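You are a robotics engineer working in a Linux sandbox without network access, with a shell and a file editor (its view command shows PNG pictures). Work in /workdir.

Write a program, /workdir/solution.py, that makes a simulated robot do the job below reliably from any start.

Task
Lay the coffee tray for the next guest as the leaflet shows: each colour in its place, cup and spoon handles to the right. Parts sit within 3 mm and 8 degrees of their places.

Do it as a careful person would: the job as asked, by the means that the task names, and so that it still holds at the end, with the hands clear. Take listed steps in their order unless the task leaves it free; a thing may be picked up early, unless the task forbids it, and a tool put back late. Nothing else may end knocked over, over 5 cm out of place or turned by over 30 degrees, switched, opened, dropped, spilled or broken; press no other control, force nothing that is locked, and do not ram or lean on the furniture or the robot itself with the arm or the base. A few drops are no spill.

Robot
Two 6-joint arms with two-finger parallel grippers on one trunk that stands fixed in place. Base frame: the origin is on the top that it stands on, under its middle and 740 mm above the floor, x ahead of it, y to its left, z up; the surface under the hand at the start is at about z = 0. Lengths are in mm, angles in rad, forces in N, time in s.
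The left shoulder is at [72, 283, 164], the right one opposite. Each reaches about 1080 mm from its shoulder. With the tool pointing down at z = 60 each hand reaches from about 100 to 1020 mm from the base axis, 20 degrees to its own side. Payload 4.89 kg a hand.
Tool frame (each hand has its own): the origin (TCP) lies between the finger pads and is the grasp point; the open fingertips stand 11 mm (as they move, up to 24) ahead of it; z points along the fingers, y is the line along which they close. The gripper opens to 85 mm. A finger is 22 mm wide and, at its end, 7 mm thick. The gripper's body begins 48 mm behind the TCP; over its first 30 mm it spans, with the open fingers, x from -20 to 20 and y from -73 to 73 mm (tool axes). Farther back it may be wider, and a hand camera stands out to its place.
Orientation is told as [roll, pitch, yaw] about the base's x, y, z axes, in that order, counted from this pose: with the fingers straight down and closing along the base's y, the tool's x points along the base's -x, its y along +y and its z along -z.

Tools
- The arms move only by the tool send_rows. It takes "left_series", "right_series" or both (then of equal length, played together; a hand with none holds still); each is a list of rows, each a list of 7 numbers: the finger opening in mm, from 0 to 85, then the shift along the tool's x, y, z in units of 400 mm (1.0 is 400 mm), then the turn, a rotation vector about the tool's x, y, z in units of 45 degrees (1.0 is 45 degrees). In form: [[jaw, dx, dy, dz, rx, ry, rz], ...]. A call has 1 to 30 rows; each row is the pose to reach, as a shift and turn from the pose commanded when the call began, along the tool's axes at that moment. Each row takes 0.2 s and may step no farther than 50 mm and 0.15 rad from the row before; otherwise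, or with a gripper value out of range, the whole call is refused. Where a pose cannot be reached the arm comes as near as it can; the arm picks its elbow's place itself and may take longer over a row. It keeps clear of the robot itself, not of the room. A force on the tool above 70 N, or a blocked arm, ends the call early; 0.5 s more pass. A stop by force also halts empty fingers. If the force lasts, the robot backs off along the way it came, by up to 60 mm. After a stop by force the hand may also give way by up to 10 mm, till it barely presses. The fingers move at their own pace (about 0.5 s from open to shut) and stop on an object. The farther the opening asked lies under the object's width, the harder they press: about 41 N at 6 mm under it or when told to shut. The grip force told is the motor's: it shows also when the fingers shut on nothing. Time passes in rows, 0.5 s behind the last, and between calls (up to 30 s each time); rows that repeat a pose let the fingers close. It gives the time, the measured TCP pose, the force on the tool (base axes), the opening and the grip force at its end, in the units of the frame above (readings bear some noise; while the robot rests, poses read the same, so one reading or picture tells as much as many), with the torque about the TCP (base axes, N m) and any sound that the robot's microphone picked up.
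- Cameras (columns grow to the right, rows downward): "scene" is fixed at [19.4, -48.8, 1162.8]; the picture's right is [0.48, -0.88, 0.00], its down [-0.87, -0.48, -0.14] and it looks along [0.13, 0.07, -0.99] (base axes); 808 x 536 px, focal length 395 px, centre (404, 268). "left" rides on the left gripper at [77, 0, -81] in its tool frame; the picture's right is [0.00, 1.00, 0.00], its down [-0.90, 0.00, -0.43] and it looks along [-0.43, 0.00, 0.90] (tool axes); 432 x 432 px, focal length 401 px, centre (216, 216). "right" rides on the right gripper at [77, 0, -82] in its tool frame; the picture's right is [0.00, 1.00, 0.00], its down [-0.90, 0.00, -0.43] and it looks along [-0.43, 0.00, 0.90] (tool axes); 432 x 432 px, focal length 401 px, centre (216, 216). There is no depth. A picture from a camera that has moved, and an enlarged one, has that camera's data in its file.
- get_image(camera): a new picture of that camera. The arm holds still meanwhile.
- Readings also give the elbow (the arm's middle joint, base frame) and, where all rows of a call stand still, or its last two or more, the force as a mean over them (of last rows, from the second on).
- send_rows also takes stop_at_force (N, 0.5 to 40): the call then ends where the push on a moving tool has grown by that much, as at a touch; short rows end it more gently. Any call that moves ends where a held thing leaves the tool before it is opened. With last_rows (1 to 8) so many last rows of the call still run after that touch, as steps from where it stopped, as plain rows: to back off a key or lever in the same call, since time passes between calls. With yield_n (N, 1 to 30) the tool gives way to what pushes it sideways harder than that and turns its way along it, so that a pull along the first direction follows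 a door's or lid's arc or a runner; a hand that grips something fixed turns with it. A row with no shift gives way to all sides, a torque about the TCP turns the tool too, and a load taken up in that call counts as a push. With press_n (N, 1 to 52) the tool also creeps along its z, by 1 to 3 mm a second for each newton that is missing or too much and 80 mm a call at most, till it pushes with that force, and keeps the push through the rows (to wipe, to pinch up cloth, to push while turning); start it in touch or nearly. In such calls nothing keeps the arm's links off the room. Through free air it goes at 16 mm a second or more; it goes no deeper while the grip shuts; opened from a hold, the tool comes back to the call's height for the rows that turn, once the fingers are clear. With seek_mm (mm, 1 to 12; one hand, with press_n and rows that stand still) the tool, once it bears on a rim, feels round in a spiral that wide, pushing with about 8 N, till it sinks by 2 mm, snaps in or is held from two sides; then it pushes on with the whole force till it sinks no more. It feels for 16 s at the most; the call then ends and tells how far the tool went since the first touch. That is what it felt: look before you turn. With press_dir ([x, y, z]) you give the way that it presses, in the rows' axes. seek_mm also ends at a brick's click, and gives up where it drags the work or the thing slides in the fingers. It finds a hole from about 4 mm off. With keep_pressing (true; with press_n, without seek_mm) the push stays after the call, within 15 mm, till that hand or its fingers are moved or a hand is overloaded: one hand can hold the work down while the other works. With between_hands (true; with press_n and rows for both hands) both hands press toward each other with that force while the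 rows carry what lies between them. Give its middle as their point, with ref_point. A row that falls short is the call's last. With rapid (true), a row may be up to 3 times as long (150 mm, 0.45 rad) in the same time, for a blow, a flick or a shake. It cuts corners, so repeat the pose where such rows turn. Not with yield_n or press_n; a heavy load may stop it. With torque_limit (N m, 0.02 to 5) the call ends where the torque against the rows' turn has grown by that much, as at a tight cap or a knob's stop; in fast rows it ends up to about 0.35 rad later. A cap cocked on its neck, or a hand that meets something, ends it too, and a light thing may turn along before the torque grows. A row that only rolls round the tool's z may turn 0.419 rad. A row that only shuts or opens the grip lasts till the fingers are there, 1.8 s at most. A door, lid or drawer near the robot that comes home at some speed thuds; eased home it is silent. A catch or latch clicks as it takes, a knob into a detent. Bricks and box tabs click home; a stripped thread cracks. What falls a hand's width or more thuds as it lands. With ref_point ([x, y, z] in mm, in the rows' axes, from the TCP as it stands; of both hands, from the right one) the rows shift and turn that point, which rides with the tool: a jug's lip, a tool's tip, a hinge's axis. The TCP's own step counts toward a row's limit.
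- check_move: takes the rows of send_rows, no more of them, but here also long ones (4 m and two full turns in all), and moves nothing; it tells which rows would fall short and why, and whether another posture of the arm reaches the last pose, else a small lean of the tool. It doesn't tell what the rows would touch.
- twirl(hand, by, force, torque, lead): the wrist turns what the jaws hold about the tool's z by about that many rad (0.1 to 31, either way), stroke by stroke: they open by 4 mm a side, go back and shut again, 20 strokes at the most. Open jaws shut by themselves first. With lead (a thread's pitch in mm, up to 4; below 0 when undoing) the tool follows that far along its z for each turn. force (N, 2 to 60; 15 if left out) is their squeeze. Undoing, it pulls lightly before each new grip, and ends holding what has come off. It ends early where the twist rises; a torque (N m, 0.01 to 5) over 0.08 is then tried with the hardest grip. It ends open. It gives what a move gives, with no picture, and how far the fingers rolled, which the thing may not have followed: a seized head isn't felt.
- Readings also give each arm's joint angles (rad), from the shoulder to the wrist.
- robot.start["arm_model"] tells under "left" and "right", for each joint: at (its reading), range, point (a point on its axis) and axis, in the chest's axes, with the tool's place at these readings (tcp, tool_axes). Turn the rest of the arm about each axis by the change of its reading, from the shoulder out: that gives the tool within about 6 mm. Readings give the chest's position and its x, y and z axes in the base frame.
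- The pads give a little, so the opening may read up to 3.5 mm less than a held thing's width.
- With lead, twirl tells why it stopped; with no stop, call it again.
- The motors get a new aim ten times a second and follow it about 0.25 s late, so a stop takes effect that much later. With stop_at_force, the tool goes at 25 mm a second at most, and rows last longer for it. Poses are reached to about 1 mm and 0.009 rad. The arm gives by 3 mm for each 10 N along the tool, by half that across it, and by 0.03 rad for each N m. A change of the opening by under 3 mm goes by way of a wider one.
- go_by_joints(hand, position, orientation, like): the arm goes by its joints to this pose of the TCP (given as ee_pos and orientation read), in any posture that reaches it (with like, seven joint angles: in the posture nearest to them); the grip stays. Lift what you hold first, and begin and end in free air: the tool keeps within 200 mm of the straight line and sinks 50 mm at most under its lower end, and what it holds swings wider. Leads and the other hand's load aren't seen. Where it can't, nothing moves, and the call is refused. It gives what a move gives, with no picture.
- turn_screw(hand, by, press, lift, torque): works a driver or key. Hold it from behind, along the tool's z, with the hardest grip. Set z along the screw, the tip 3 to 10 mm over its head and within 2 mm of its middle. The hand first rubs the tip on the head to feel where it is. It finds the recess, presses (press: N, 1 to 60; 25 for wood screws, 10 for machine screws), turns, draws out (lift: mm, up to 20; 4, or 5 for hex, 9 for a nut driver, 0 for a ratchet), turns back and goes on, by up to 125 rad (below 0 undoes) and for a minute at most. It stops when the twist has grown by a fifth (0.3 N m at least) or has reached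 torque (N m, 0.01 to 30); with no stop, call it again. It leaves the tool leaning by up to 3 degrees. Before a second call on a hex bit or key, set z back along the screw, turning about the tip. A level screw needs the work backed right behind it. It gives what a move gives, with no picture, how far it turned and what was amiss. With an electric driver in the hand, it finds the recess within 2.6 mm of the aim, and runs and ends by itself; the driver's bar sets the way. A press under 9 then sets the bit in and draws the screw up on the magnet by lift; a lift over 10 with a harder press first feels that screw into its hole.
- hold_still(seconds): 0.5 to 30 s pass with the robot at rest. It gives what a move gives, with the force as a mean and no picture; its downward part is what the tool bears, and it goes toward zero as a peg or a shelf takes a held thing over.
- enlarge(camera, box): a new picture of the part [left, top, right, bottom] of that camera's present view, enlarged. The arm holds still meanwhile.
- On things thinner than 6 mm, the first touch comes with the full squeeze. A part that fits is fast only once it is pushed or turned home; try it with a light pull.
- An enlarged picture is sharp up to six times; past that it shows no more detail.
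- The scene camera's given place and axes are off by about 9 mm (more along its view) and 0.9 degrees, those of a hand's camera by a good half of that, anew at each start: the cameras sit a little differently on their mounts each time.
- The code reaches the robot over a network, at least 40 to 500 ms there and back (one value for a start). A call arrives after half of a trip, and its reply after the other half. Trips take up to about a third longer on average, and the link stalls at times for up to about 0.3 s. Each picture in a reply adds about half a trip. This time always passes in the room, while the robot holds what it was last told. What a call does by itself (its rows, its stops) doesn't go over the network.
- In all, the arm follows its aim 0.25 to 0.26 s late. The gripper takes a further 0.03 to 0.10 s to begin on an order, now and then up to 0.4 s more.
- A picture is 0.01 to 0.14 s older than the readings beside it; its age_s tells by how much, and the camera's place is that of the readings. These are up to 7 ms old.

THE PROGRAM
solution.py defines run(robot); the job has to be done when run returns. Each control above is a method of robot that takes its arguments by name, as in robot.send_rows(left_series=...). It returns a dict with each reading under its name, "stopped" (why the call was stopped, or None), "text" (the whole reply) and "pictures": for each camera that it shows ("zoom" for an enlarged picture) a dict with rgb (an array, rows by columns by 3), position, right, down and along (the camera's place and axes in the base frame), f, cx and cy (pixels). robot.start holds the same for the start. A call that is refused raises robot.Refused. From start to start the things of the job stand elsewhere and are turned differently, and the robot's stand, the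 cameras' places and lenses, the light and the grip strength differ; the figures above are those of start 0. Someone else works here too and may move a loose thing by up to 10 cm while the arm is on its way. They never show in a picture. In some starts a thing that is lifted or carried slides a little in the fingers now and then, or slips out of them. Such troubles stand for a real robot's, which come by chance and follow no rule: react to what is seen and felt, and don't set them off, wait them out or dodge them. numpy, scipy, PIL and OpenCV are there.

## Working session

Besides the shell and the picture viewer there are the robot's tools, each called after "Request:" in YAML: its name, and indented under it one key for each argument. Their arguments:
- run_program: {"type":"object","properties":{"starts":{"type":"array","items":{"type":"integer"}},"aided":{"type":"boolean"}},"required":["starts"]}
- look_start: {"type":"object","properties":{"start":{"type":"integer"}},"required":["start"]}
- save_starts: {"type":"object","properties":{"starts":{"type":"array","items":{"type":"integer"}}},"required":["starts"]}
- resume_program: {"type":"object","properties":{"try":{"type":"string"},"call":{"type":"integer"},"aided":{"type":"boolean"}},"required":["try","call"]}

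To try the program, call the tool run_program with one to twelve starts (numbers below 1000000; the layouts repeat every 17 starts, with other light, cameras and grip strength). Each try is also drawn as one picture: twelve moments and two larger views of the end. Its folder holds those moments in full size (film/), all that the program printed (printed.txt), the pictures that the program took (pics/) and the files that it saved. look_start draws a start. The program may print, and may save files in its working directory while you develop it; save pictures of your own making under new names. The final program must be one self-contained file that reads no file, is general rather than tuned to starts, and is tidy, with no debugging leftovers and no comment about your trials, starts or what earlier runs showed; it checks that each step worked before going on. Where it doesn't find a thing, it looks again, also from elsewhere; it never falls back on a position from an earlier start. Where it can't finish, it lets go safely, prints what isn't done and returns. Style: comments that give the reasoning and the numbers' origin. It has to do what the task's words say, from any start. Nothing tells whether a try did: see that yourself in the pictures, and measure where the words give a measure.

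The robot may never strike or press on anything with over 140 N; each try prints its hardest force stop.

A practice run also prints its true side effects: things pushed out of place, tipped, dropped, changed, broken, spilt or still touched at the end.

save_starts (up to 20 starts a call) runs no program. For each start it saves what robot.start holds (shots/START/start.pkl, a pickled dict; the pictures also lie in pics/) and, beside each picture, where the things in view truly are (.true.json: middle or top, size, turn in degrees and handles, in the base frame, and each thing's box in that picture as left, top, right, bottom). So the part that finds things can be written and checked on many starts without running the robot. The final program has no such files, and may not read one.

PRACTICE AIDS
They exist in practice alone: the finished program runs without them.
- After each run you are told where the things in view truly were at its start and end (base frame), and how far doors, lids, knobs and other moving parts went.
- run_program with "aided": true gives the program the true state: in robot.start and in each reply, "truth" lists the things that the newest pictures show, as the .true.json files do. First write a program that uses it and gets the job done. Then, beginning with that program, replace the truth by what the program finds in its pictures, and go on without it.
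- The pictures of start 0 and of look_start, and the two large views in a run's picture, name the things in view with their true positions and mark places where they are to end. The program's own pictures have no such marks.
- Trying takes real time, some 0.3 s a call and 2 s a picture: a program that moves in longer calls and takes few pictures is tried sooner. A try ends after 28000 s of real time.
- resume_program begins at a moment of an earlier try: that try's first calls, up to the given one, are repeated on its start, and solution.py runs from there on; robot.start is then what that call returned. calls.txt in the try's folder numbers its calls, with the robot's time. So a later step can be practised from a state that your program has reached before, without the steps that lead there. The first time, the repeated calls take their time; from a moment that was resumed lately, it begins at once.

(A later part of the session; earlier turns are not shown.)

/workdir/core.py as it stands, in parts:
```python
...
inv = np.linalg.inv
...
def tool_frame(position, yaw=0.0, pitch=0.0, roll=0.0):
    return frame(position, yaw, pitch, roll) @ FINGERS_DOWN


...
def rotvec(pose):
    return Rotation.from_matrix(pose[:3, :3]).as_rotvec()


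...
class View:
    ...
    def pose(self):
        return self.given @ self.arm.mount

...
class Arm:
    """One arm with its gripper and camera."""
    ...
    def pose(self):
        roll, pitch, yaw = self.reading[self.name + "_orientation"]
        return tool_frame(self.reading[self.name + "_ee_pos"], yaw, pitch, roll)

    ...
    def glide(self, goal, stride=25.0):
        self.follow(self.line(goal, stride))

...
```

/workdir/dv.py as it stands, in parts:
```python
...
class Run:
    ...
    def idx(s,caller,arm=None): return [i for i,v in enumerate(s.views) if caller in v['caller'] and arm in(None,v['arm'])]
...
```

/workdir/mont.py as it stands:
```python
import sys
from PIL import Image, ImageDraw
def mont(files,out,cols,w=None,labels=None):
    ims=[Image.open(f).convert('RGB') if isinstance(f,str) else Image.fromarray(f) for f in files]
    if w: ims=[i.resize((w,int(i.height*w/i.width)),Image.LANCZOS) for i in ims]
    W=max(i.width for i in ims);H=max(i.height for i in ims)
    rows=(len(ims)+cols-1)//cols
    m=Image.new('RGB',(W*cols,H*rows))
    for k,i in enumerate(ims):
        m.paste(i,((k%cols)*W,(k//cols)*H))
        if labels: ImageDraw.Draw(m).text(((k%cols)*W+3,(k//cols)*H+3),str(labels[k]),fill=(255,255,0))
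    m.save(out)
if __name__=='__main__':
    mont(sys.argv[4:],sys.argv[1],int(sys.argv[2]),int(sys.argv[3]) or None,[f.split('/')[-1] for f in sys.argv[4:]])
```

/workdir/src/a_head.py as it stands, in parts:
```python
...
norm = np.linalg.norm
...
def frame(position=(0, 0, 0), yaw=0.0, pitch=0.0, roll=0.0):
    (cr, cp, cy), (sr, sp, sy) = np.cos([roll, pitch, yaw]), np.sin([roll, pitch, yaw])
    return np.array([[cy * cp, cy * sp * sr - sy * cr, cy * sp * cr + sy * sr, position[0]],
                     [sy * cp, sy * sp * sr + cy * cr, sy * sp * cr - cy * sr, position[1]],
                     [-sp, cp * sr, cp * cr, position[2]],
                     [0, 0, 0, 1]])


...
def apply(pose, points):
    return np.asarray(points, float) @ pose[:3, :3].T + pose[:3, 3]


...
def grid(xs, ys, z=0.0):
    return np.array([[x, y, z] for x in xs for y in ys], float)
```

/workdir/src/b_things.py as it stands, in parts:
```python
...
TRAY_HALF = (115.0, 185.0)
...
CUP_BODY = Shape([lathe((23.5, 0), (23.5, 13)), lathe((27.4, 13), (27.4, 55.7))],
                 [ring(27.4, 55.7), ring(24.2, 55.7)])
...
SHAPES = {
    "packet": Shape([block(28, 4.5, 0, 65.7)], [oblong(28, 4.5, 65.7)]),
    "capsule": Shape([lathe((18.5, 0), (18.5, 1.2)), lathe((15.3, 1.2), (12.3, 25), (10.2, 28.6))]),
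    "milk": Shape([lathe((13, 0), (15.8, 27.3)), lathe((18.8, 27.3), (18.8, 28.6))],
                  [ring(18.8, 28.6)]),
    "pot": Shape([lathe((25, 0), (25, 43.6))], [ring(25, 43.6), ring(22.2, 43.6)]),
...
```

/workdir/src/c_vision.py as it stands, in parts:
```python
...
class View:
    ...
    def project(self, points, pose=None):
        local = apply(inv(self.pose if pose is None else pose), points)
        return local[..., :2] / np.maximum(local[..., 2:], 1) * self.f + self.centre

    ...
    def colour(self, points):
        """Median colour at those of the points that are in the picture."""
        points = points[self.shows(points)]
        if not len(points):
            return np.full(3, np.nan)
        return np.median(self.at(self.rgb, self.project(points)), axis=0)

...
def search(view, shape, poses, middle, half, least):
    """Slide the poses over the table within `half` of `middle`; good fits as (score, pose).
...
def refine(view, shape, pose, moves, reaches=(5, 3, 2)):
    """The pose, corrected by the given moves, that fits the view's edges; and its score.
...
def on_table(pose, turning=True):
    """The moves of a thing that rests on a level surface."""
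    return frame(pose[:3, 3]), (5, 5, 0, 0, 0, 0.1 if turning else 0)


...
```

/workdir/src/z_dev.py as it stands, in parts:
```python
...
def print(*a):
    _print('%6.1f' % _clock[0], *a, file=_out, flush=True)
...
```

View /workdir/v/survey.png

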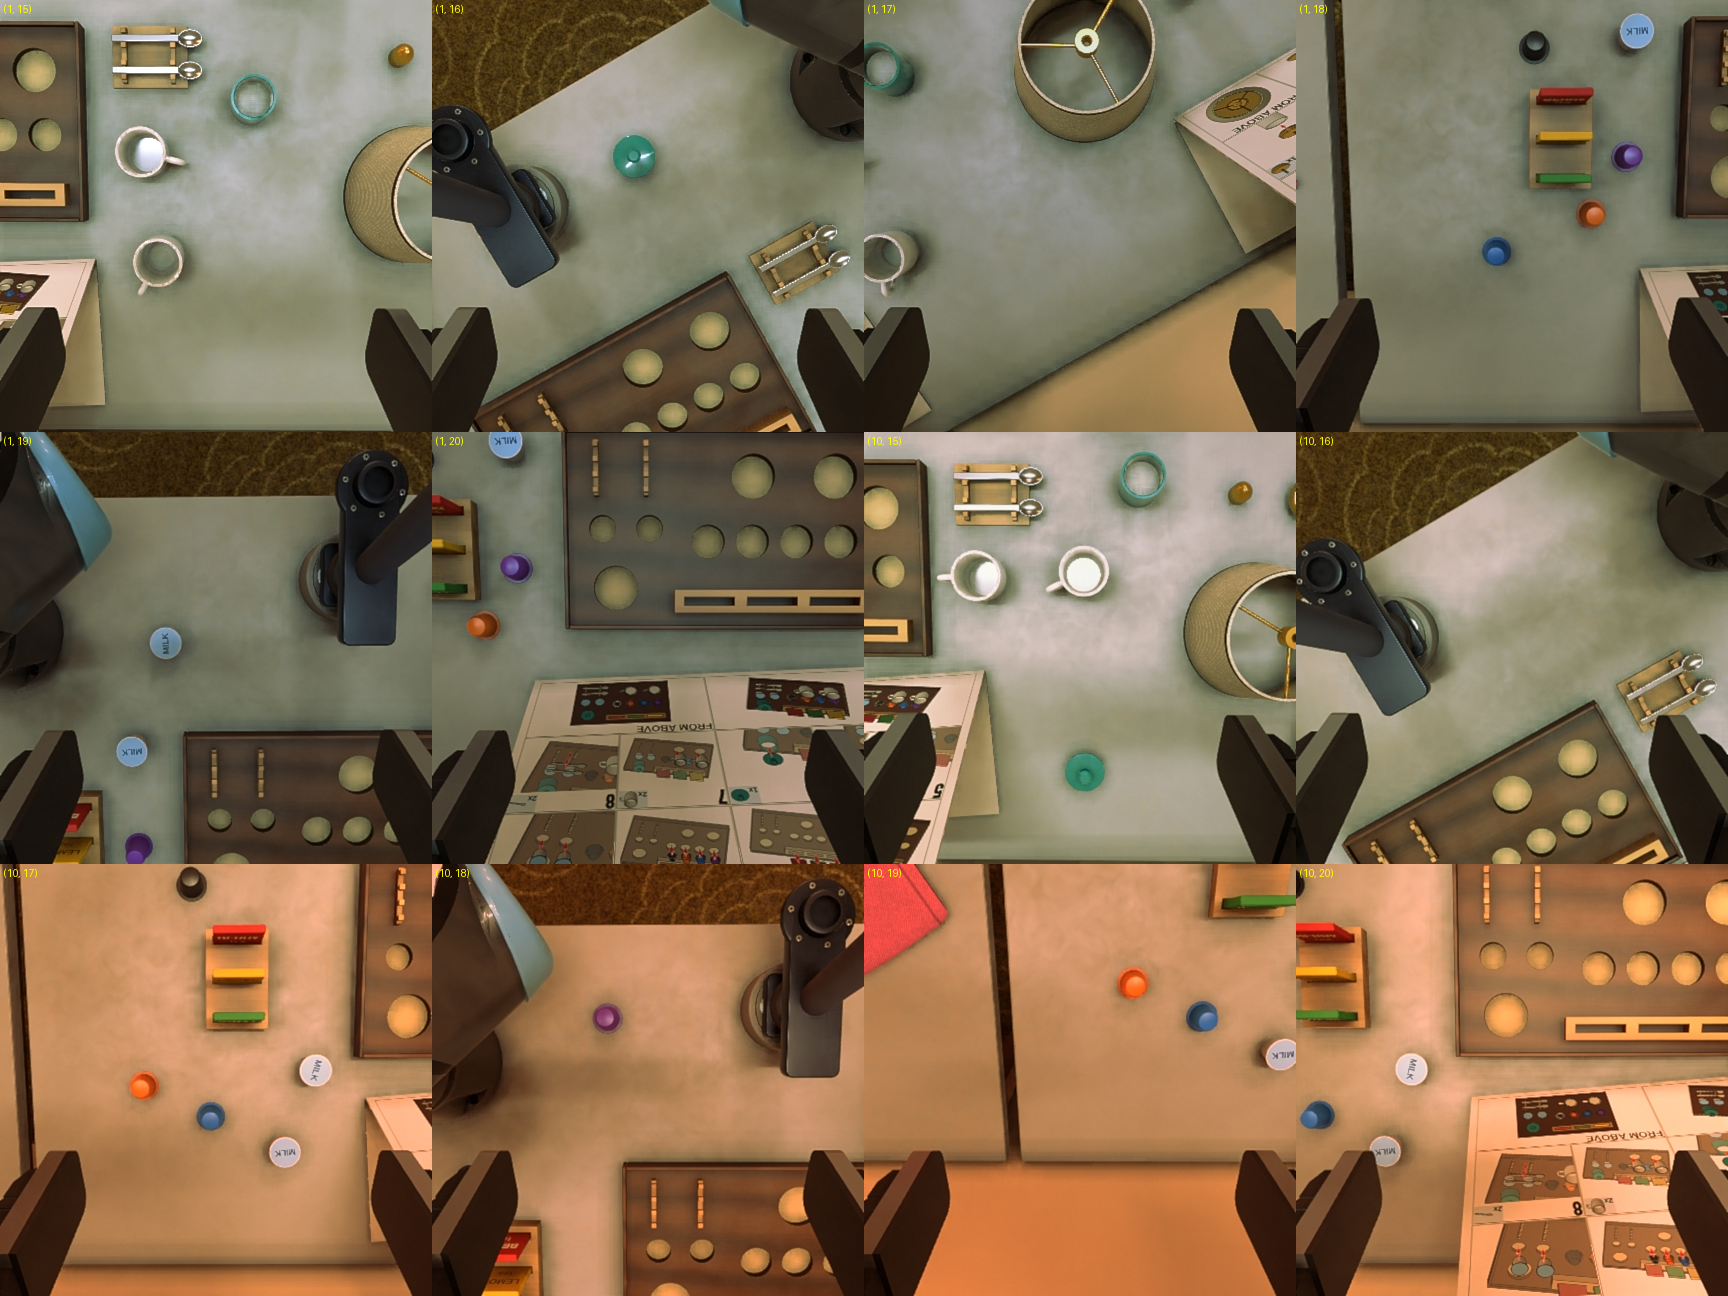

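View /workdir/v/leaf.png

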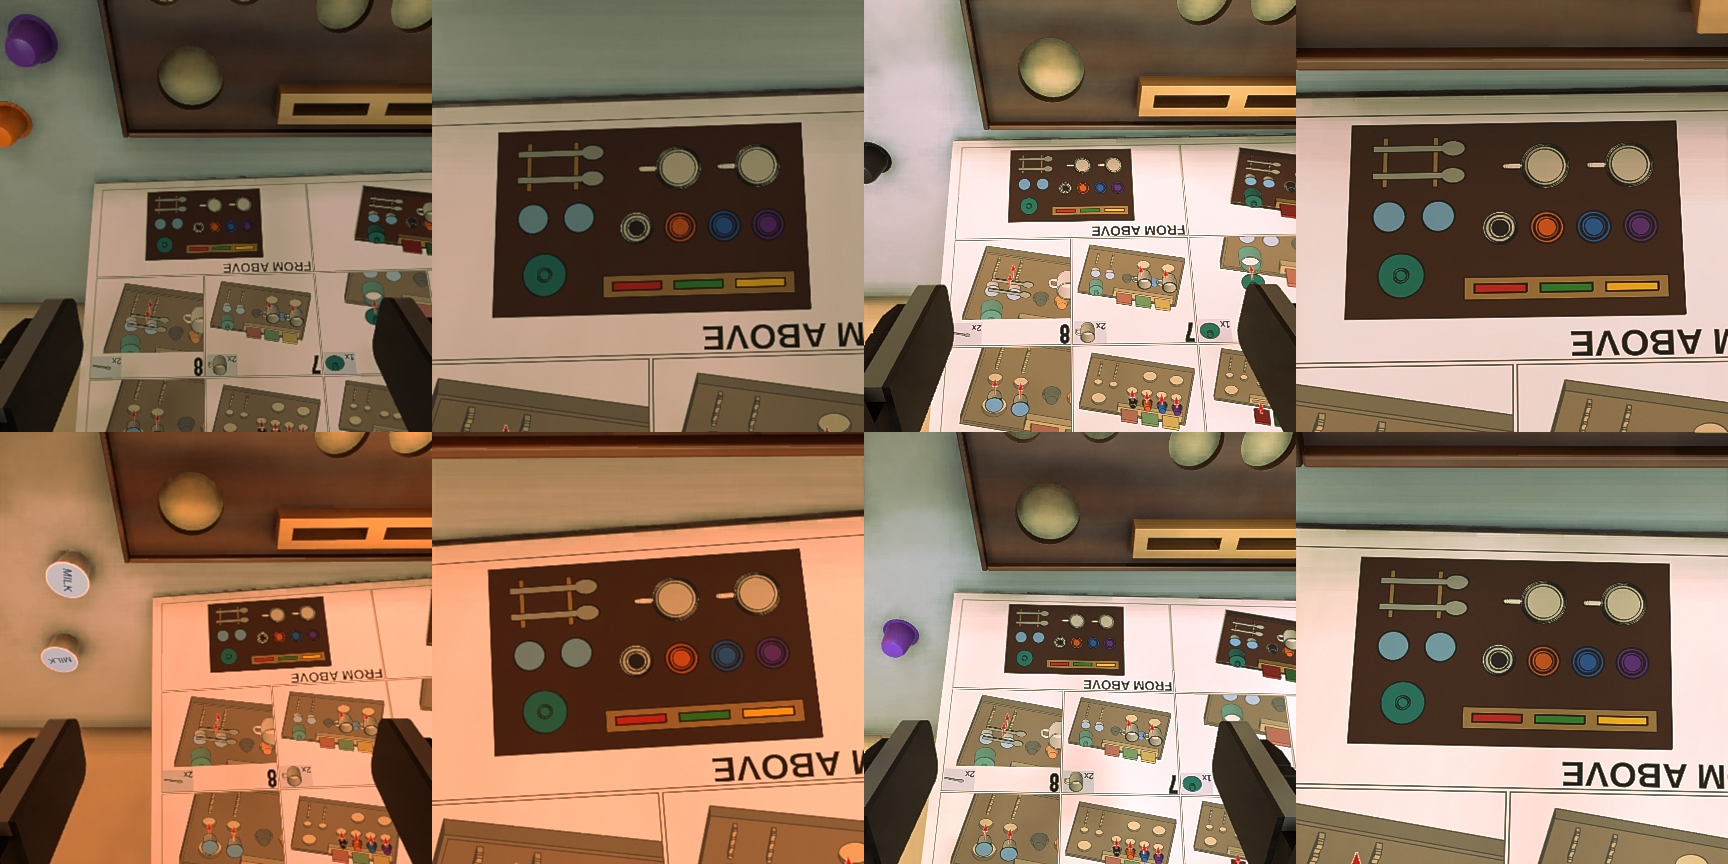

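```bash
cd /workdir && cat > t5.py <<'E'
from dv import *
NAMES={'tea packet':'packet','coffee capsule':'capsule','milk pot':'milk','sugar pot':'pot','sugar pot lid':'lid','espresso cup':'cup','espresso spoon':'spoon'}
def truths(tr):
    out=[]
    th=tr['things'] if isinstance(tr,dict) else tr
    for t in th:
        k=NAMES.get(t['name'])
        if not k: continue
        c=np.array(t['centre'],float);y=np.radians(t['yaw'])
        if k=='cup': c[:2]-=11.5*np.array([np.cos(y),np.sin(y)])
        c[2]=t['foot_top_z'][0]
        out.append((k,frame(c,y)))
    return out
def body_colour(view,shape,pose):
    pts=np.vstack(shape.hulls);mid=(pts.max(0)+pts.min(0))/2
    mask=np.zeros(view.rgb.shape[:2],np.uint8)
    for h in shape.hulls: cv2.fillConvexPoly(mask,cv2.convexHull(view.project(apply(pose,h)).round().astype(np.int32)),1)
    inner=(cv2.erode(mask,np.ones((3,3),np.uint8))>0)&view.open
    return view.rgb[inner]
if __name__=='__main__':
  for s in (1,10,15):
    r=Run('runs/006_start%d'%s)
    for i in r.idx('survey'):
        V=r.V(i);T=truths(r.views[i]['truth'])
        cam=V.pose;mid=cam[:3,3]-cam[:3,2]*cam[2,3]/cam[2,2]
        tray=r.tray[r.views[i]['arm']]
        cells=grid(np.arange(-330,330,15),np.arange(-500,500,15));cells=apply(tray,cells[(abs(cells[:,:2])>TRAY_HALF).any(1)&(cells[:,0]<130)])
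        white=V.colour(cells)
        t0=time.time();print('---',s,i,white)
        for k,sh in SHAPES.items():
            poses=[frame((0,0,{'packet':5,'spoon':13}[k]),-np.pi/2+a) for a in(-.1,-.05,0,.05,.1)] if k in('packet','spoon') else [frame()]
            if k=='cup': sh=CUP_BODY
            hits=search(V,sh,poses,mid,(280,280),0.35)
            out=[]
            for sc,p in hits[:8]:
                sc2,p=refine(V,sh,p,on_table(p,k in('packet','spoon')),(3,2))
                d=[(norm(p[:2,3]-q[:2,3]),kk) for kk,q in T];d=min(d) if d else (99,'')
                ok=d[0]<6 and d[1]==k
                c=np.median(body_colour(V,sh,p),0)/white
                if ok: out.append('OK %.2f d%.1f %s'%(sc2,d[0],c))
                elif sc2>.5: out.append('x%.2f(%s)'%(sc2,d[1] if d[0]<25 else ''))
            n=sum(kk==k for kk,q in T)
            if out or n: print(k,n,' | '.join(out))
        print('t %.1f'%(time.time()-t0))
E
python3 t5.py 2>&1 | head -150
```

```text
--- 1 15 [162. 164. 152.]
packet 3 x0.77() | x0.61() | x0.62() | x0.52() | x0.54() | x0.52() | x0.56() | x0.57(spoon)
capsule 4 x0.80() | x0.75(pot) | x0.68(cup) | x0.51(cup) | x0.60()
milk 1 x0.70(cup) | x0.75() | x0.66(pot) | x0.61(cup) | x0.58() | x0.58() | x0.55(cup)
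pot 1 x0.84(cup) | OK 0.80 d1.0 [0.71 0.86 0.8 ] | x0.73(cup) | x0.60()
lid 1 x0.94(cup) | x0.86() | x0.82(cup) | x0.81(pot) | x0.55(pot) | x0.72(cup)
cup 2 OK 0.86 d0.2 [1.15 1.13 1.2 ] | OK 0.86 d0.7 [0.73 0.75 0.64] | x0.60(pot) | x0.52(cup)
spoon 2 OK 0.89 d1.1 [1.55 1.55 1.65] | OK 0.82 d0.5 [1.22 1.18 1.34] | x0.63() | x0.64() | x0.68() | x0.63() | x0.66() | x0.60()
t 1.7
--- 1 16 [129. 131. 105.]
packet 3 
capsule 4 x0.88() | x0.87() | x0.64() | x0.64() | x0.57() | x0.64() | x0.52() | x0.55()
milk 1 x0.66() | x0.75() | x0.71() | x0.66() | x0.66() | x0.63()
pot 1 x0.69(lid) | x0.60() | x0.62()
lid 1 x0.91() | x0.89() | OK 0.86 d0.7 [0.42 0.98 1.02] | x0.73()
cup 2 x0.55(lid)
spoon 2 OK 0.64 d3.7 [1.11 1.08 1.16] | x0.68() | x0.64() | x0.69() | x0.66() | x0.65() | x0.66() | x0.64()
t 1.6
--- 1 17 [138.  139.  126.5]
packet 3 x0.60() | x0.54() | x0.61() | x0.57() | x0.58() | x0.55() | x0.52()
capsule 4 x0.68(pot) | x0.53() | x0.56()
milk 1 x0.64(pot)
pot 1 x0.78(cup) | OK 0.77 d1.6 [0.49 0.71 0.62]
lid 1 x0.94(cup) | x0.69(pot) | x0.59(pot)
cup 2 OK 0.75 d2.8 [0.66 0.66 0.55] | x0.59(pot)
spoon 0 x0.63() | x0.66() | x0.69() | x0.63() | x0.65() | x0.66() | x0.58() | x0.62()
t 1.9
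--- 1 18 [123. 124. 104.]
packet 3 OK 0.82 d1.4 [1.51 1.15 0.32] | OK 0.84 d0.9 [0.44 0.9  0.48] | OK 0.87 d1.4 [0.73 0.31 0.26] | x0.62(packet) | x0.63(packet) | x0.59(packet) | x0.55(packet)
capsule 4 OK 0.95 d1.0 [0.32 0.56 0.95] | OK 0.97 d0.3 [0.32 0.31 0.32] | OK 0.90 d1.4 [1.03 0.6  0.31] | OK 0.81 d1.3 [0.63 0.46 0.94] | x0.81(milk)
milk 1 OK 0.91 d0.6 [1.   1.3  1.92] | x0.81(capsule) | x0.76(capsule) | x0.73(capsule) | x0.78(capsule)
pot 1 
lid 1 x0.55(milk)
cup 2 
spoon 0 x0.74() | x0.53() | x0.70() | x0.61()
t 1.6
--- 1 19 [108. 111.  91.]
packet 3 
capsule 3 OK 0.95 d1.7 [0.59 0.31 0.86] | x0.77(milk) | x0.81(milk) | x0.71() | x0.63() | x0.59() | x0.52()
milk 2 OK 0.96 d0.5 [0.98 1.21 1.65] | OK 0.90 d0.6 [1.06 1.35 1.97] | x0.79() | x0.69() | x0.71() | x0.61() | x0.55(capsule)
pot 1 
lid 1 x0.77() | x0.70()
cup 2 
spoon 0 x0.82() | x0.74() | x0.64() | x0.59() | x0.59() | x0.62() | x0.65() | x0.58()
t 1.4
--- 1 20 [104.  107.   88.5]
packet 3 x0.78() | x0.74() | x0.76() | x0.71() | x0.77() | x0.69() | x0.75() | x0.68()
capsule 4 OK 0.83 d1.2 [1.17 0.64 0.27] | x0.67() | x0.76(milk) | x0.74() | x0.76() | OK 0.76 d0.8 [0.75 0.5  1.11] | x0.71() | x0.54()
milk 1 OK 0.75 d0.7 [1.14 1.46 2.2 ] | x0.68() | x0.71() | x0.69(capsule) | x0.72() | x0.64() | x0.67(capsule) | x0.60()
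pot 1 x0.58() | x0.63() | x0.57()
lid 1 x0.84() | x0.84() | x0.55()
cup 2 
spoon 0 x0.80() | x0.72() | x0.79() | x0.73() | x0.74() | x0.61() | x0.64() | x0.70()
t 2.6
--- 10 15 [185. 175. 165.]
packet 3 x0.53(spoon) | x0.63(spoon) | x0.52() | x0.53() | x0.57(spoon) | x0.50()
capsule 4 x0.75() | x0.69(pot) | x0.69(cup) | x0.53(cup) | x0.53()
milk 2 x0.94(cup) | x0.74() | x0.70(pot) | x0.69(cup) | x0.54()
pot 1 x0.86(cup) | OK 0.80 d0.9 [0.58 0.79 0.7 ] | x0.71(cup) | x0.74(lid) | x0.54(cup) | x0.50(pot) | x0.58(cup)
lid 1 OK 0.89 d0.7 [0.3  0.76 0.62] | x0.95(cup) | x0.84(cup) | x0.79(pot) | x0.85() | x0.54(cup) | x0.59(pot) | x0.63(cup)
cup 2 OK 0.92 d0.5 [1.3  1.32 1.36] | OK 0.75 d4.2 [0.86 0.87 0.77] | x0.51(lid) | x0.56(pot)
spoon 2 OK 0.73 d1.3 [1.28 1.34 1.33] | OK 0.70 d0.6 [1.18 1.15 1.21] | x0.68() | x0.69() | x0.54() | x0.62() | x0.53()
t 1.7
--- 10 16 [148. 143. 113.]
packet 3 
capsule 4 x0.65() | x0.62() | x0.63() | x0.64() | x0.58() | x0.70() | x0.54() | x0.56()
milk 2 x0.78() | x0.72() | x0.68() | x0.72() | x0.68() | x0.67()
pot 1 x0.62() | x0.60()
lid 0 x0.90() | x0.90() | x0.58()
cup 2 
spoon 2 OK 0.67 d2.1 [1.11 1.1  1.21] | x0.61() | x0.60() | x0.60() | x0.50() | x0.52() | x0.57() | x0.58()
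t 1.5
--- 10 17 [212. 152. 107.]
packet 3 OK 0.79 d0.4 [0.45 0.89 0.46] | OK 0.82 d0.4 [0.61 0.31 0.21] | x0.68() | OK 0.79 d0.2 [1.14 0.99 0.3 ] | x0.73(packet) | x0.62() | x0.57() | x0.59(packet)
capsule 4 OK 0.95 d0.9 [0.32 0.3  0.27] | OK 0.95 d0.9 [0.32 0.57 0.95] | OK 0.91 d1.0 [1.1  0.64 0.28] | x0.87(milk) | x0.79(milk) | x0.57() | x0.53()
milk 2 OK 0.97 d0.5 [1.06 1.35 1.91] | OK 0.96 d0.8 [0.96 1.22 1.75] | x0.77(capsule) | x0.78(capsule) | x0.71(capsule) | x0.66() | x0.56()
pot 1 x0.65()
lid 0 x0.77() | x0.55(milk) | x0.50(milk)
cup 2 
spoon 2 x0.92() | x0.72() | x0.72() | x0.68() | x0.69() | x0.68() | x0.54() | x0.65()
t 1.6
--- 10 18 [173. 127.  83.]
packet 3 
capsule 4 OK 0.83 d1.1 [0.73 0.49 1.04] | x0.66() | x0.61() | x0.52()
milk 2 x0.69(capsule) | x0.76() | x0.69() | x0.71() | x0.51()
pot 1 x0.50()
lid 0 x0.64()
cup 2 
spoon 2 x0.73() | x0.74() | x0.70() | x0.60() | x0.68() | x0.61() | x0.60() | x0.62()
t 1.5
--- 10 19 [207. 148. 103.]
packet 3 OK 0.86 d2.6 [0.39 0.78 0.35] | x0.66(packet) | x0.66(packet) | x0.63(packet) | x0.61(packet) | x0.50()
capsule 4 OK 0.92 d0.7 [1.13 0.66 0.28] | OK 0.97 d1.1 [0.31 0.55 0.97] | x0.80(milk)
milk 2 x0.88(capsule) | x0.66(capsule) | OK 0.84 d0.9 [0.97 1.23 1.78]
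pot 1 
lid 0 x0.61(milk)
cup 2 
spoon 2 x0.82() | x0.66() | x0.77() | x0.76() | x0.70() | x0.70() | x0.58() | x0.72()
t 1.5
--- 10 20 [208. 152. 105.]
packet 3 x0.79() | OK 0.76 d1.0 [0.91 0.72 0.12] | x0.75() | OK 0.77 d0.6 [0.39 0.76 0.36] | x0.67() | x0.74() | OK 0.74 d0.8 [0.63 0.22 0.12] | x0.60()
capsule 4 OK 0.94 d0.9 [0.27 0.47 0.83] | x0.85() | x0.74(milk) | x0.84() | x0.82() | x0.76(milk) | x0.55()
milk 2 OK 0.96 d0.6 [1.11 1.39 1.99] | x0.76() | OK 0.73 d1.4 [0.87 1.06 1.42] | x0.76() | x0.75() | x0.64(capsule) | x0.58()
pot 1 x0.73() | x0.60()
lid 0 x0.89() | x0.66()
cup 2 
spoon 2 x0.71() | x0.75() | x0.68() | x0.56() | x0.75() | x0.64() | x0.65() | x0.71()
t 2.5
--- 15 15 [176. 180. 189.]
packet 3 x0.64() | x0.59() | x0.64() | x0.53() | x0.51(spoon)
capsule 4 x0.77(cup) | x0.71(pot) | x0.67() | x0.71() | x0.52(cup) | x0.59(pot)
milk 1 x0.75(cup) | x0.75(pot) | x0.74() | x0.56() | x0.56(pot)
pot 1 x0.81(cup) | x0.78(cup) | OK 0.73 d1.1 [0.64 0.79 0.7 ] | x0.51(cup) | x0.53(cup)
lid 0 x0.87(cup) | x0.88(cup) | x0.85() | x0.70(pot) | x0.52(cup) | x0.55(pot) | x0.54(cup)
cup 2 OK 0.88 d1.7 [0.77 0.8  0.67] | OK 0.81 d4.3 [0.93 0.93 0.89] | x0.55(pot) | x0.56(cup) | x0.50(cup)
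spoon 2 OK 0.77 d1.8 [1.08 1.09 1.13] | x0.77() | x0.67() | x0.65() | x0.65() | x0.65() | x0.76() | x0.65()
t 2.0
--- 15 16 [126. 132. 116.]
packet 3 x0.54() | x0.52() | x0.55()
capsule 4 x0.68() | x0.67() | x0.63() | x0.64() | x0.59() | x0.59() | x0.58() | x0.50()
milk 1 x0.71() | x0.74() | x0.68() | x0.71() | x0.74() | x0.71() | x0.64()
pot 1 x0.69(lid) | x0.62() | x0.60()
lid 1 OK 0.81 d1.8 [0.37 0.83 0.78] | x0.85() | x0.81() | x0.71()
cup 2 x0.55(lid)
spoon 2 x0.67(spoon) | OK 0.75 d2.2 [1.13 1.06 1.1 ] | OK 0.64 d2.5 [1.13 1.   0.94] | x0.61() | x0.61() | x0.59() | x0.63() | x0.60()
t 1.8
--- 15 17 [141.5 150.  149.5]
packet 3 x0.65() | x0.70() | x0.70() | x0.72() | x0.63() | x0.71() | x0.61() | x0.61()
capsule 4 x0.75() | x0.80() | x0.59() | x0.57() | x0.55() | x0.57() | x0.54() | x0.53()
milk 1 x0.70() | x0.72() | x0.66() | x0.64() | x0.60() | x0.58() | x0.60() | x0.51()
pot 1 x0.73(cup) | x0.61() | x0.57()
lid 0 x0.91(cup) | x0.85() | x0.82() | x0.76()
cup 2 OK 0.81 d1.6 [0.82 0.77 0.61]
spoon 2 x0.68() | x0.63() | x0.63() | x0.58() | x0.59() | x0.55() | x0.68() | x0.59()
t 2.7
--- 15 18 [174. 174. 163.]
packet 3 OK 0.79 d1.7 [0.68 0.25 0.17] | OK 0.80 d0.7 [0.41 0.89 0.44] | OK 0.82 d1.4 [1.02 0.78 0.2 ] | x0.56(packet) | x0.57(packet) | x0.54(packet) | x0.55() | x0.60(packet)
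capsule 4 OK 0.97 d0.8 [0.33 0.33 0.33] | OK 0.95 d1.0 [0.61 0.38 0.85] | OK 0.91 d0.5 [1.18 0.7  0.37] | OK 0.90 d0.9 [0.34 0.58 0.96]
milk 1 x0.87(capsule) | x0.85(capsule) | x0.82(capsule) | x0.76(capsule)
pot 1 
cup 2 
spoon 2 x0.73() | x0.75() | x0.75() | x0.61() | x0.60() | x0.61() | x0.60() | x0.66()
t 1.7
--- 15 19 [164. 163. 146.]
packet 3 OK 0.76 d0.4 [1.11 0.28 0.2 ] | OK 0.74 d0.8 [1.16 0.56 0.16] | x0.62() | x0.52() | x0.53(packet)
capsule 4 OK 0.93 d1.1 [0.3  0.64 1.21] | x0.78(milk) | x0.66(milk) | x0.64() | x0.50()
milk 2 OK 0.93 d1.3 [1.07 1.34 1.74] | OK 0.93 d1.7 [1.14 1.44 1.74] | x0.67() | x0.58(capsule) | x0.57() | x0.56() | x0.51()
pot 1 x0.67() | x0.60()
lid 0 x0.83() | x0.57(milk) | x0.53(milk)
cup 2 x0.55()
```

```bash
cd /workdir && cat > x4.py <<'E'

def run(robot):
    arm = Arm(robot, 'right')
    arm.glide(tool_frame((330, -150, 200), 0.0), 45)
    arm.glide(tool_frame((330, -150, 200), 0.0), 45)
    p0 = arm.pose
    cum = np.zeros(3)
    def step(d, n=3, tag=''):
        nonlocal cum
        d = np.array(d, float); cum = cum + d
        t = d * (-1, 1, -1)
        arm.reading = robot.send_rows(right_series=[[85, *(t / 400), 0, 0, 0]] * n)
        print(tag, cum, (arm.pose[:3, 3] - p0[:3, 3] - cum), (rotvec(arm.pose @ inv(p0)) * 1000).round(1))
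    for ax in (1, 0):
        e = np.eye(3)[ax]
        for k in range(10): step(0.5 * e, 1)
        for k in range(10): step(-0.5 * e, 1)
    for k in range(3): step((0, 0, 0), 3, 'rest')
    for k in range(8): step((0, 0, -2), 1, 'down')
    for k in range(6): step((0, 1, -2), 1, 'diag')
    for k in range(6): step((0, -1, -2), 1, 'diag')
    for k in range(3): step((0, 0, 0), 3, 'rest')
E
cat core.py x4.py src/z_dev.py > solution.py
```

```text
(no output)
```

Request:
run_program:
  starts: [0]
  aided: true

```text
start 0: the program ran to its end; ended at 69 s after 68 calls; force stops 0; side effects: none; picture: runs/008_start0/film.png
truly, at the start (base frame, mm): tea packet middle [328.0, -240.0, 38.0], turned -90.0 degrees; tea packet middle [373.0, -240.0, 38.0], turned -90.0 degrees; tea packet middle [283.0, -240.0, 38.0], turned -90.0 degrees; coffee capsule middle [427.0, -285.0, 15.0], turned -105.0 degrees; coffee capsule middle [194.0, -186.0, 15.0], turned 5.0 degrees; coffee capsule middle [389.0, -139.0, 15.0], turned -18.0 degrees; milk pot middle [170.0, -253.0, 14.0], turned -43.0 degrees; milk pot middle [316.0, -344.0, 14.0], turned -136.0 degrees; sugar pot middle [3.0, 207.0, 22.0], turned -48.0 degrees; sugar pot lid middle [453.0, 467.0, 14.0], turned -20.0 degrees; espresso cup middle [400.0, 358.0, 28.0], turned -53.0 degrees; espresso cup middle [343.0, 495.0, 28.0], turned 109.0 degrees; espresso spoon middle [207.0, 363.0, 15.0], turned -90.0 degrees; espresso spoon middle [243.0, 363.0, 15.0], turned -90.0 degrees; leaflet middle [584.0, 119.0, 133.0], turned -90.0 degrees; coffee tray middle [306.0, 90.0, 19.0], turned -90.0 degrees
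truly, at the end (base frame, mm): tea packet middle [328.0, -240.0, 38.0], turned -90.0 degrees; tea packet middle [373.0, -240.0, 38.0], turned -90.0 degrees; tea packet middle [283.0, -240.0, 38.0], turned -90.0 degrees; coffee capsule middle [427.0, -285.0, 15.0], turned -105.0 degrees; coffee capsule middle [194.0, -186.0, 15.0], turned 5.0 degrees; coffee capsule middle [389.0, -139.0, 15.0], turned -18.0 degrees; milk pot middle [170.0, -253.0, 14.0], turned -43.0 degrees; milk pot middle [316.0, -344.0, 14.0], turned -136.0 degrees; sugar pot middle [3.0, 207.0, 22.0], turned -48.0 degrees; sugar pot lid middle [453.0, 467.0, 14.0], turned -20.0 degrees; espresso cup middle [400.0, 358.0, 28.0], turned -53.0 degrees; espresso cup middle [343.0, 495.0, 28.0], turned 109.0 degrees; espresso spoon middle [207.0, 363.0, 15.0], turned -90.0 degrees; espresso spoon middle [243.0, 363.0, 15.0], turned -90.0 degrees; coffee tray middle [306.0, 90.0, 19.0], turned -90.0 degrees; leaflet middle [584.0, 119.0, 133.0], turned -90.0 degrees
real 51 cpu 0 views 0
```

```bash
cd /workdir && cat runs/008_start0/dev.txt
```

```text
   4.5  [0.  0.5 0. ] [-0.3  0.4  0.2] [0. 0. 0.]
   5.5  [0. 1. 0.] [-0.3 -0.1  0.2] [0. 0. 0.]
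   6.4  [0.  1.5 0. ] [-0.3 -0.6  0.2] [0. 0. 0.]
   7.3  [0. 2. 0.] [ 0.1  0.2 -0.9] [0. 0. 0.]
   8.3  [0.  2.5 0. ] [-0.6  0.7 -1.1] [0. 0. 0.]
   9.2  [0. 3. 0.] [ 0.4  0.6 -1.4] [0. 0. 0.]
  10.2  [0.  3.5 0. ] [-0.1  1.  -1.3] [0. 0. 0.]
  11.2  [0. 4. 0.] [-0.1  0.5 -1.3] [0. 0. 0.]
  12.1  [0.  4.5 0. ] [-0.1  0.  -1.3] [0. 0. 0.]
  13.1  [0. 5. 0.] [-0.5  0.5 -1.2] [0. 0. 0.]
  14.0  [0.  4.5 0. ] [ 0.1 -0.1 -1.2] [0. 0. 0.]
  14.9  [0. 4. 0.] [ 0.1  0.5 -1.2] [0. 0. 0.]
  15.9  [0.  3.5 0. ] [ 0.1  1.  -1.2] [0. 0. 0.]
  16.8  [0. 3. 0.] [-0.9  1.  -1.2] [0. 0. 0.]
  17.8  [0.  2.5 0. ] [-1.5  0.3 -1.5] [0. 0. 0.]
  18.8  [0. 2. 0.] [-1.1 -0.2 -1.5] [0. 0. 0.]
  19.7  [0.  1.5 0. ] [-0.4 -0.5 -0.6] [0. 0. 0.]
  20.7  [0. 1. 0.] [-0.5  0.1 -0.8] [0. 0. 0.]
  21.6  [0.  0.5 0. ] [-0.3 -0.2 -0.9] [0. 0. 0.]
  22.6  [0. 0. 0.] [-0.3  0.3 -0.9] [0. 0. 0.]
  23.5  [0.5 0.  0. ] [-0.8  0.3 -0.9] [0. 0. 0.]
  24.5  [1. 0. 0.] [-1.3  0.3 -0.9] [0. 0. 0.]
  25.4  [1.5 0.  0. ] [-0.8  0.8 -0.8] [0. 0. 0.]
  26.4  [2. 0. 0.] [-1.4  0.8 -0.8] [0. 0. 0.]
  27.3  [2.5 0.  0. ] [-0.1  1.8 -0.8] [0. 0. 0.]
  28.4  [3. 0. 0.] [-0.1  0.9  0. ] [0. 0. 0.]
  29.3  [3.5 0.  0. ] [-0.6  0.9  0. ] [0. 0. 0.]
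  30.2  [4. 0. 0.] [-1.1  0.9  0. ] [0. 0. 0.]
  31.2  [4.5 0.  0. ] [-1.5  0.9 -1.1] [0. 0. 0.]
  32.2  [5. 0. 0.] [-0.6  0.7 -1. ] [0. 0. 0.]
  33.1  [4.5 0.  0. ] [-1.3  0.  -1.2] [0. 0. 0.]
  34.1  [4. 0. 0.] [-0.7  0.1 -1.2] [0. 0. 0.]
  35.0  [3.5 0.  0. ] [-0.1  0.1  0. ] [0. 0. 0.]
  36.0  [3. 0. 0.] [-0.9  0.3  0.1] [0. 0. 0.]
  36.9  [2.5 0.  0. ] [-1.3 -0.1  0. ] [0. 0. 0.]
  37.9  [2. 0. 0.] [-1.2  0.8 -0.2] [0. 0. 0.]
  38.9  [1.5 0.  0. ] [-0.7  0.7 -0.2] [0. 0. 0.]
  39.8  [1. 0. 0.] [-1.2  0.2  0. ] [0. 0. 0.]
  40.7  [0.5 0.  0. ] [-0.5  0.1 -1.3] [0. 0. 0.]
  41.7  [0. 0. 0.] [ 0.   0.1 -1.1] [0. 0. 0.]
  43.0 rest [0. 0. 0.] [ 0.   0.1 -1.2] [0. 0. 0.]
  44.3 rest [0. 0. 0.] [ 0.   0.1 -1.2] [0. 0. 0.]
  45.7 rest [0. 0. 0.] [ 0.   0.1 -1.2] [0. 0. 0.]
  46.6 down [ 0.  0. -2.] [-0.1  0.3 -1.3] [0. 0. 0.]
  47.6 down [ 0.  0. -4.] [-0.1  0.3 -1.5] [0. 0. 0.]
  48.5 down [ 0.  0. -6.] [-0.1  0.1 -1.4] [0. 0. 0.]
  49.5 down [ 0.  0. -8.] [-0.1  0.2 -1.4] [0. 0. 0.]
  50.5 down [  0.   0. -10.] [ 0.1  0.3 -1.6] [0. 0. 0.]
  51.4 down [  0.   0. -12.] [-0.7  1.2 -1.6] [0. 0. 0.]
  52.4 down [  0.   0. -14.] [-0.5  1.2 -1. ] [0. 0. 0.]
  53.3 down [  0.   0. -16.] [-0.6  1.3 -0.4] [0. 0. 0.]
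  54.3 diag [  0.   1. -18.] [-0.7  0.1 -0.2] [0. 0. 0.]
  55.2 diag [  0.   2. -20.] [-1.7  0.8 -0.8] [0. 0. 0.]
  56.2 diag [  0.   3. -22.] [-1.8  0.  -0.9] [0. 0. 0.]
  57.1 diag [  0.   4. -24.] [-0.6  0.1 -1. ] [0. 0. 0.]
  58.1 diag [  0.   5. -26.] [-1.   0.8 -0.1] [0. 0. 0.]
  59.0 diag [  0.   6. -28.] [-0.2  0.  -0.6] [0. 0. 0.]
  60.0 diag [  0.   5. -30.] [-1.   0.7 -0.7] [0. 0. 0.]
  60.9 diag [  0.   4. -32.] [-0.4  0.7 -0.8] [0. 0. 0.]
  61.9 diag [  0.   3. -34.] [-1.1  0.4 -0.6] [0. 0. 0.]
  62.8 diag [  0.   2. -36.] [-0.6  0.5 -0.8] [0. 0. 0.]
  63.8 diag [  0.   1. -38.] [-0.8  0.1 -1.4] [0. 0. 0.]
  64.8 diag [  0.   0. -40.] [-0.4  0.4 -1.5] [0. 0. 0.]
  66.1 rest [  0.   0. -40.] [-0.5  0.4 -1.5] [0. 0. 0.]
  67.4 rest [  0.   0. -40.] [-0.5  0.4 -1.5] [0. 0. 0.]
  68.8 rest [  0.   0. -40.] [-0.5  0.4 -1.5] [0. 0. 0.]
```

```bash
cd /workdir && cat > t6.py <<'E'
from dv import *
np.set_printoptions(precision=3)
r=Run('runs/008_start0')
q0=None
for n,k,kw,o in r.calls[1:45]:
    q=np.array(o['right_joint angles']);q0=q if q0 is None else q0
    print(n,o['right_ee_pos'],o['right_orientation'],((q-q0)*1000).round(1))
r=Run('runs/006_start1')
for n,k,kw,o in r.calls[:12]:
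    if k=='send_rows': print(o['right_ee_pos'],o['right_orientation'])
print(r.views[3]['picture']['position'],r.views[3]['picture']['right'])
E
python3 t6.py
```

```text
2 [329.6, -149.3, 199.9] [0.0, 0.0, 0.0] [0. 0. 0. 0. 0. 0. 0.]
3 [329.3, -148.4, 200.1] [0.0, 0.0, 0.0] [ 2.  1.  0. -2.  0.  0.  2.]
4 [329.3, -148.4, 200.1] [0.0, 0.0, 0.0] [ 2.  1.  0. -2.  0.  0.  2.]
5 [329.3, -148.4, 200.1] [0.0, 0.0, 0.0] [ 2.  1.  0. -2.  0.  0.  2.]
6 [329.7, -147.1, 199.0] [0.0, 0.0, 0.0] [ 6.  7.  0. -2.  5.  0.  6.]
7 [329.0, -146.1, 198.8] [0.0, 0.0, 0.0] [ 9.  7.  0. -2.  5.  0.  9.]
8 [330.0, -145.7, 198.5] [0.0, 0.0, 0.0] [ 9. 10.  0. -4.  7.  0.  9.]
9 [329.5, -144.8, 198.6] [0.0, 0.0, 0.0] [13. 10.  0. -4.  7.  0. 13.]
10 [329.5, -144.8, 198.6] [0.0, 0.0, 0.0] [11. 10.  0. -4.  7.  0. 13.]
11 [329.5, -144.8, 198.6] [0.0, 0.0, 0.0] [13. 10.  0. -4.  7.  0. 13.]
12 [329.1, -143.8, 198.7] [0.0, 0.0, 0.0] [14. 12.  0. -5.  7.  0. 14.]
13 [329.7, -144.9, 198.7] [0.0, 0.0, 0.0] [11. 10.  0. -4.  7.  0. 11.]
14 [329.7, -144.8, 198.7] [0.0, 0.0, 0.0] [13. 10.  0. -4.  7.  0. 13.]
15 [329.7, -144.8, 198.7] [0.0, 0.0, 0.0] [13. 10.  0. -4.  7.  0. 13.]
16 [328.7, -145.3, 198.7] [0.0, 0.0, 0.0] [11.  8.  0. -2.  7.  0. 11.]
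17 [328.1, -146.5, 198.4] [0.0, 0.0, 0.0] [9. 3. 0. 0. 5. 0. 9.]
18 [328.5, -147.5, 198.4] [0.0, 0.0, 0.0] [6. 3. 0. 2. 5. 0. 6.]
19 [329.2, -148.3, 199.3] [0.0, 0.0, 0.0] [4. 1. 0. 0. 1. 0. 4.]
20 [329.1, -148.2, 199.1] [0.0, 0.0, 0.0] [4. 3. 0. 0. 3. 0. 4.]
21 [329.3, -149.0, 199.0] [0.0, 0.0, 0.0] [0. 1. 0. 2. 3. 0. 0.]
22 [329.3, -149.0, 199.0] [0.0, 0.0, 0.0] [2. 1. 0. 2. 3. 0. 2.]
23 [329.3, -149.0, 199.0] [0.0, 0.0, 0.0] [2. 1. 0. 2. 3. 0. 2.]
24 [329.3, -149.0, 199.0] [0.0, 0.0, 0.0] [2. 1. 0. 2. 3. 0. 2.]
25 [330.3, -148.5, 199.1] [0.0, 0.0, 0.0] [ 2.  5.  0. -2.  3.  0.  2.]
26 [330.2, -148.5, 199.1] [0.0, 0.0, 0.0] [2. 5. 0. 0. 3. 0. 2.]
27 [332.0, -147.5, 199.1] [0.0, 0.0, 0.0] [ 2. 10.  0. -5.  5.  0.  2.]
28 [332.5, -148.4, 199.9] [0.0, 0.0, 0.0] [-1.  8.  0. -5.  3.  0. -1.]
29 [332.5, -148.4, 199.9] [0.0, 0.0, 0.0] [-1.  8.  0. -5.  3.  0. -1.]
30 [332.5, -148.4, 199.9] [0.0, 0.0, 0.0] [-1.  8.  0. -5.  3.  0. -1.]
31 [332.6, -148.4, 198.8] [0.0, 0.0, 0.0] [-1. 10.  0. -4.  5.  0. -1.]
32 [334.0, -148.6, 198.9] [0.0, 0.0, 0.0] [-3. 12.  0. -5.  7.  0. -3.]
33 [332.8, -149.3, 198.7] [0.0, 0.0, 0.0] [-3.  8.  0. -4.  5.  0. -3.]
34 [332.9, -149.2, 198.7] [0.0, 0.0, 0.0] [-3.  8.  0. -4.  5.  0. -3.]
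35 [333.0, -149.2, 199.9] [0.0, 0.0, 0.0] [-3.  7.  0. -5.  3.  0. -3.]
36 [331.7, -149.0, 200.0] [0.0, 0.0, 0.0] [-1.  5.  0. -4.  1.  0. -1.]
37 [330.8, -149.4, 199.9] [0.0, 0.0, 0.0] [-1.  3.  0. -2.  1.  0. -1.]
38 [330.4, -148.5, 199.7] [0.0, 0.0, 0.0] [ 2.  3.  0. -2.  1.  0.  2.]
39 [330.4, -148.6, 199.7] [0.0, 0.0, 0.0] [ 0.  3.  0. -2.  1.  0.  0.]
40 [329.4, -149.1, 199.9] [0.0, 0.0, 0.0] [0. 1. 0. 0. 1. 0. 0.]
41 [329.6, -149.2, 198.6] [0.0, 0.0, 0.0] [0. 1. 0. 2. 3. 0. 0.]
42 [329.6, -149.2, 198.8] [0.0, 0.0, 0.0] [0. 1. 0. 2. 3. 0. 0.]
43 [329.6, -149.2, 198.7] [0.0, 0.0, 0.0] [0. 1. 0. 2. 3. 0. 0.]
44 [329.6, -149.2, 198.7] [0.0, 0.0, 0.0] [0. 1. 0. 2. 3. 0. 0.]
45 [329.6, -149.2, 198.7] [0.0, 0.0, 0.0] [0. 1. 0. 2. 3. 0. 0.]
[627.9, -465.5, 276.2] [0.0, 0.0, -0.002]
[566.6, -469.0, 399.3] [0.0, -0.002, -0.002]
[566.7, -469.0, 399.1] [0.0, 0.0, -0.002]
[250.3, -191.9, 451.0] [0.0, 0.197, -0.002]
[305.5, 2.1, 311.4] [-0.002, 0.351, 1.035]
[344.8, -92.7, 221.2] [0.0, -0.159, 1.939]
[335.3, -9.4, 152.8] [-0.003, -0.001, 2.937]
[295.6, -21.0, 144.3] [-0.003, -0.002, 1.04]
[410.9 -26.2 234.1] [-0.205 -0.979 -0.003]
```

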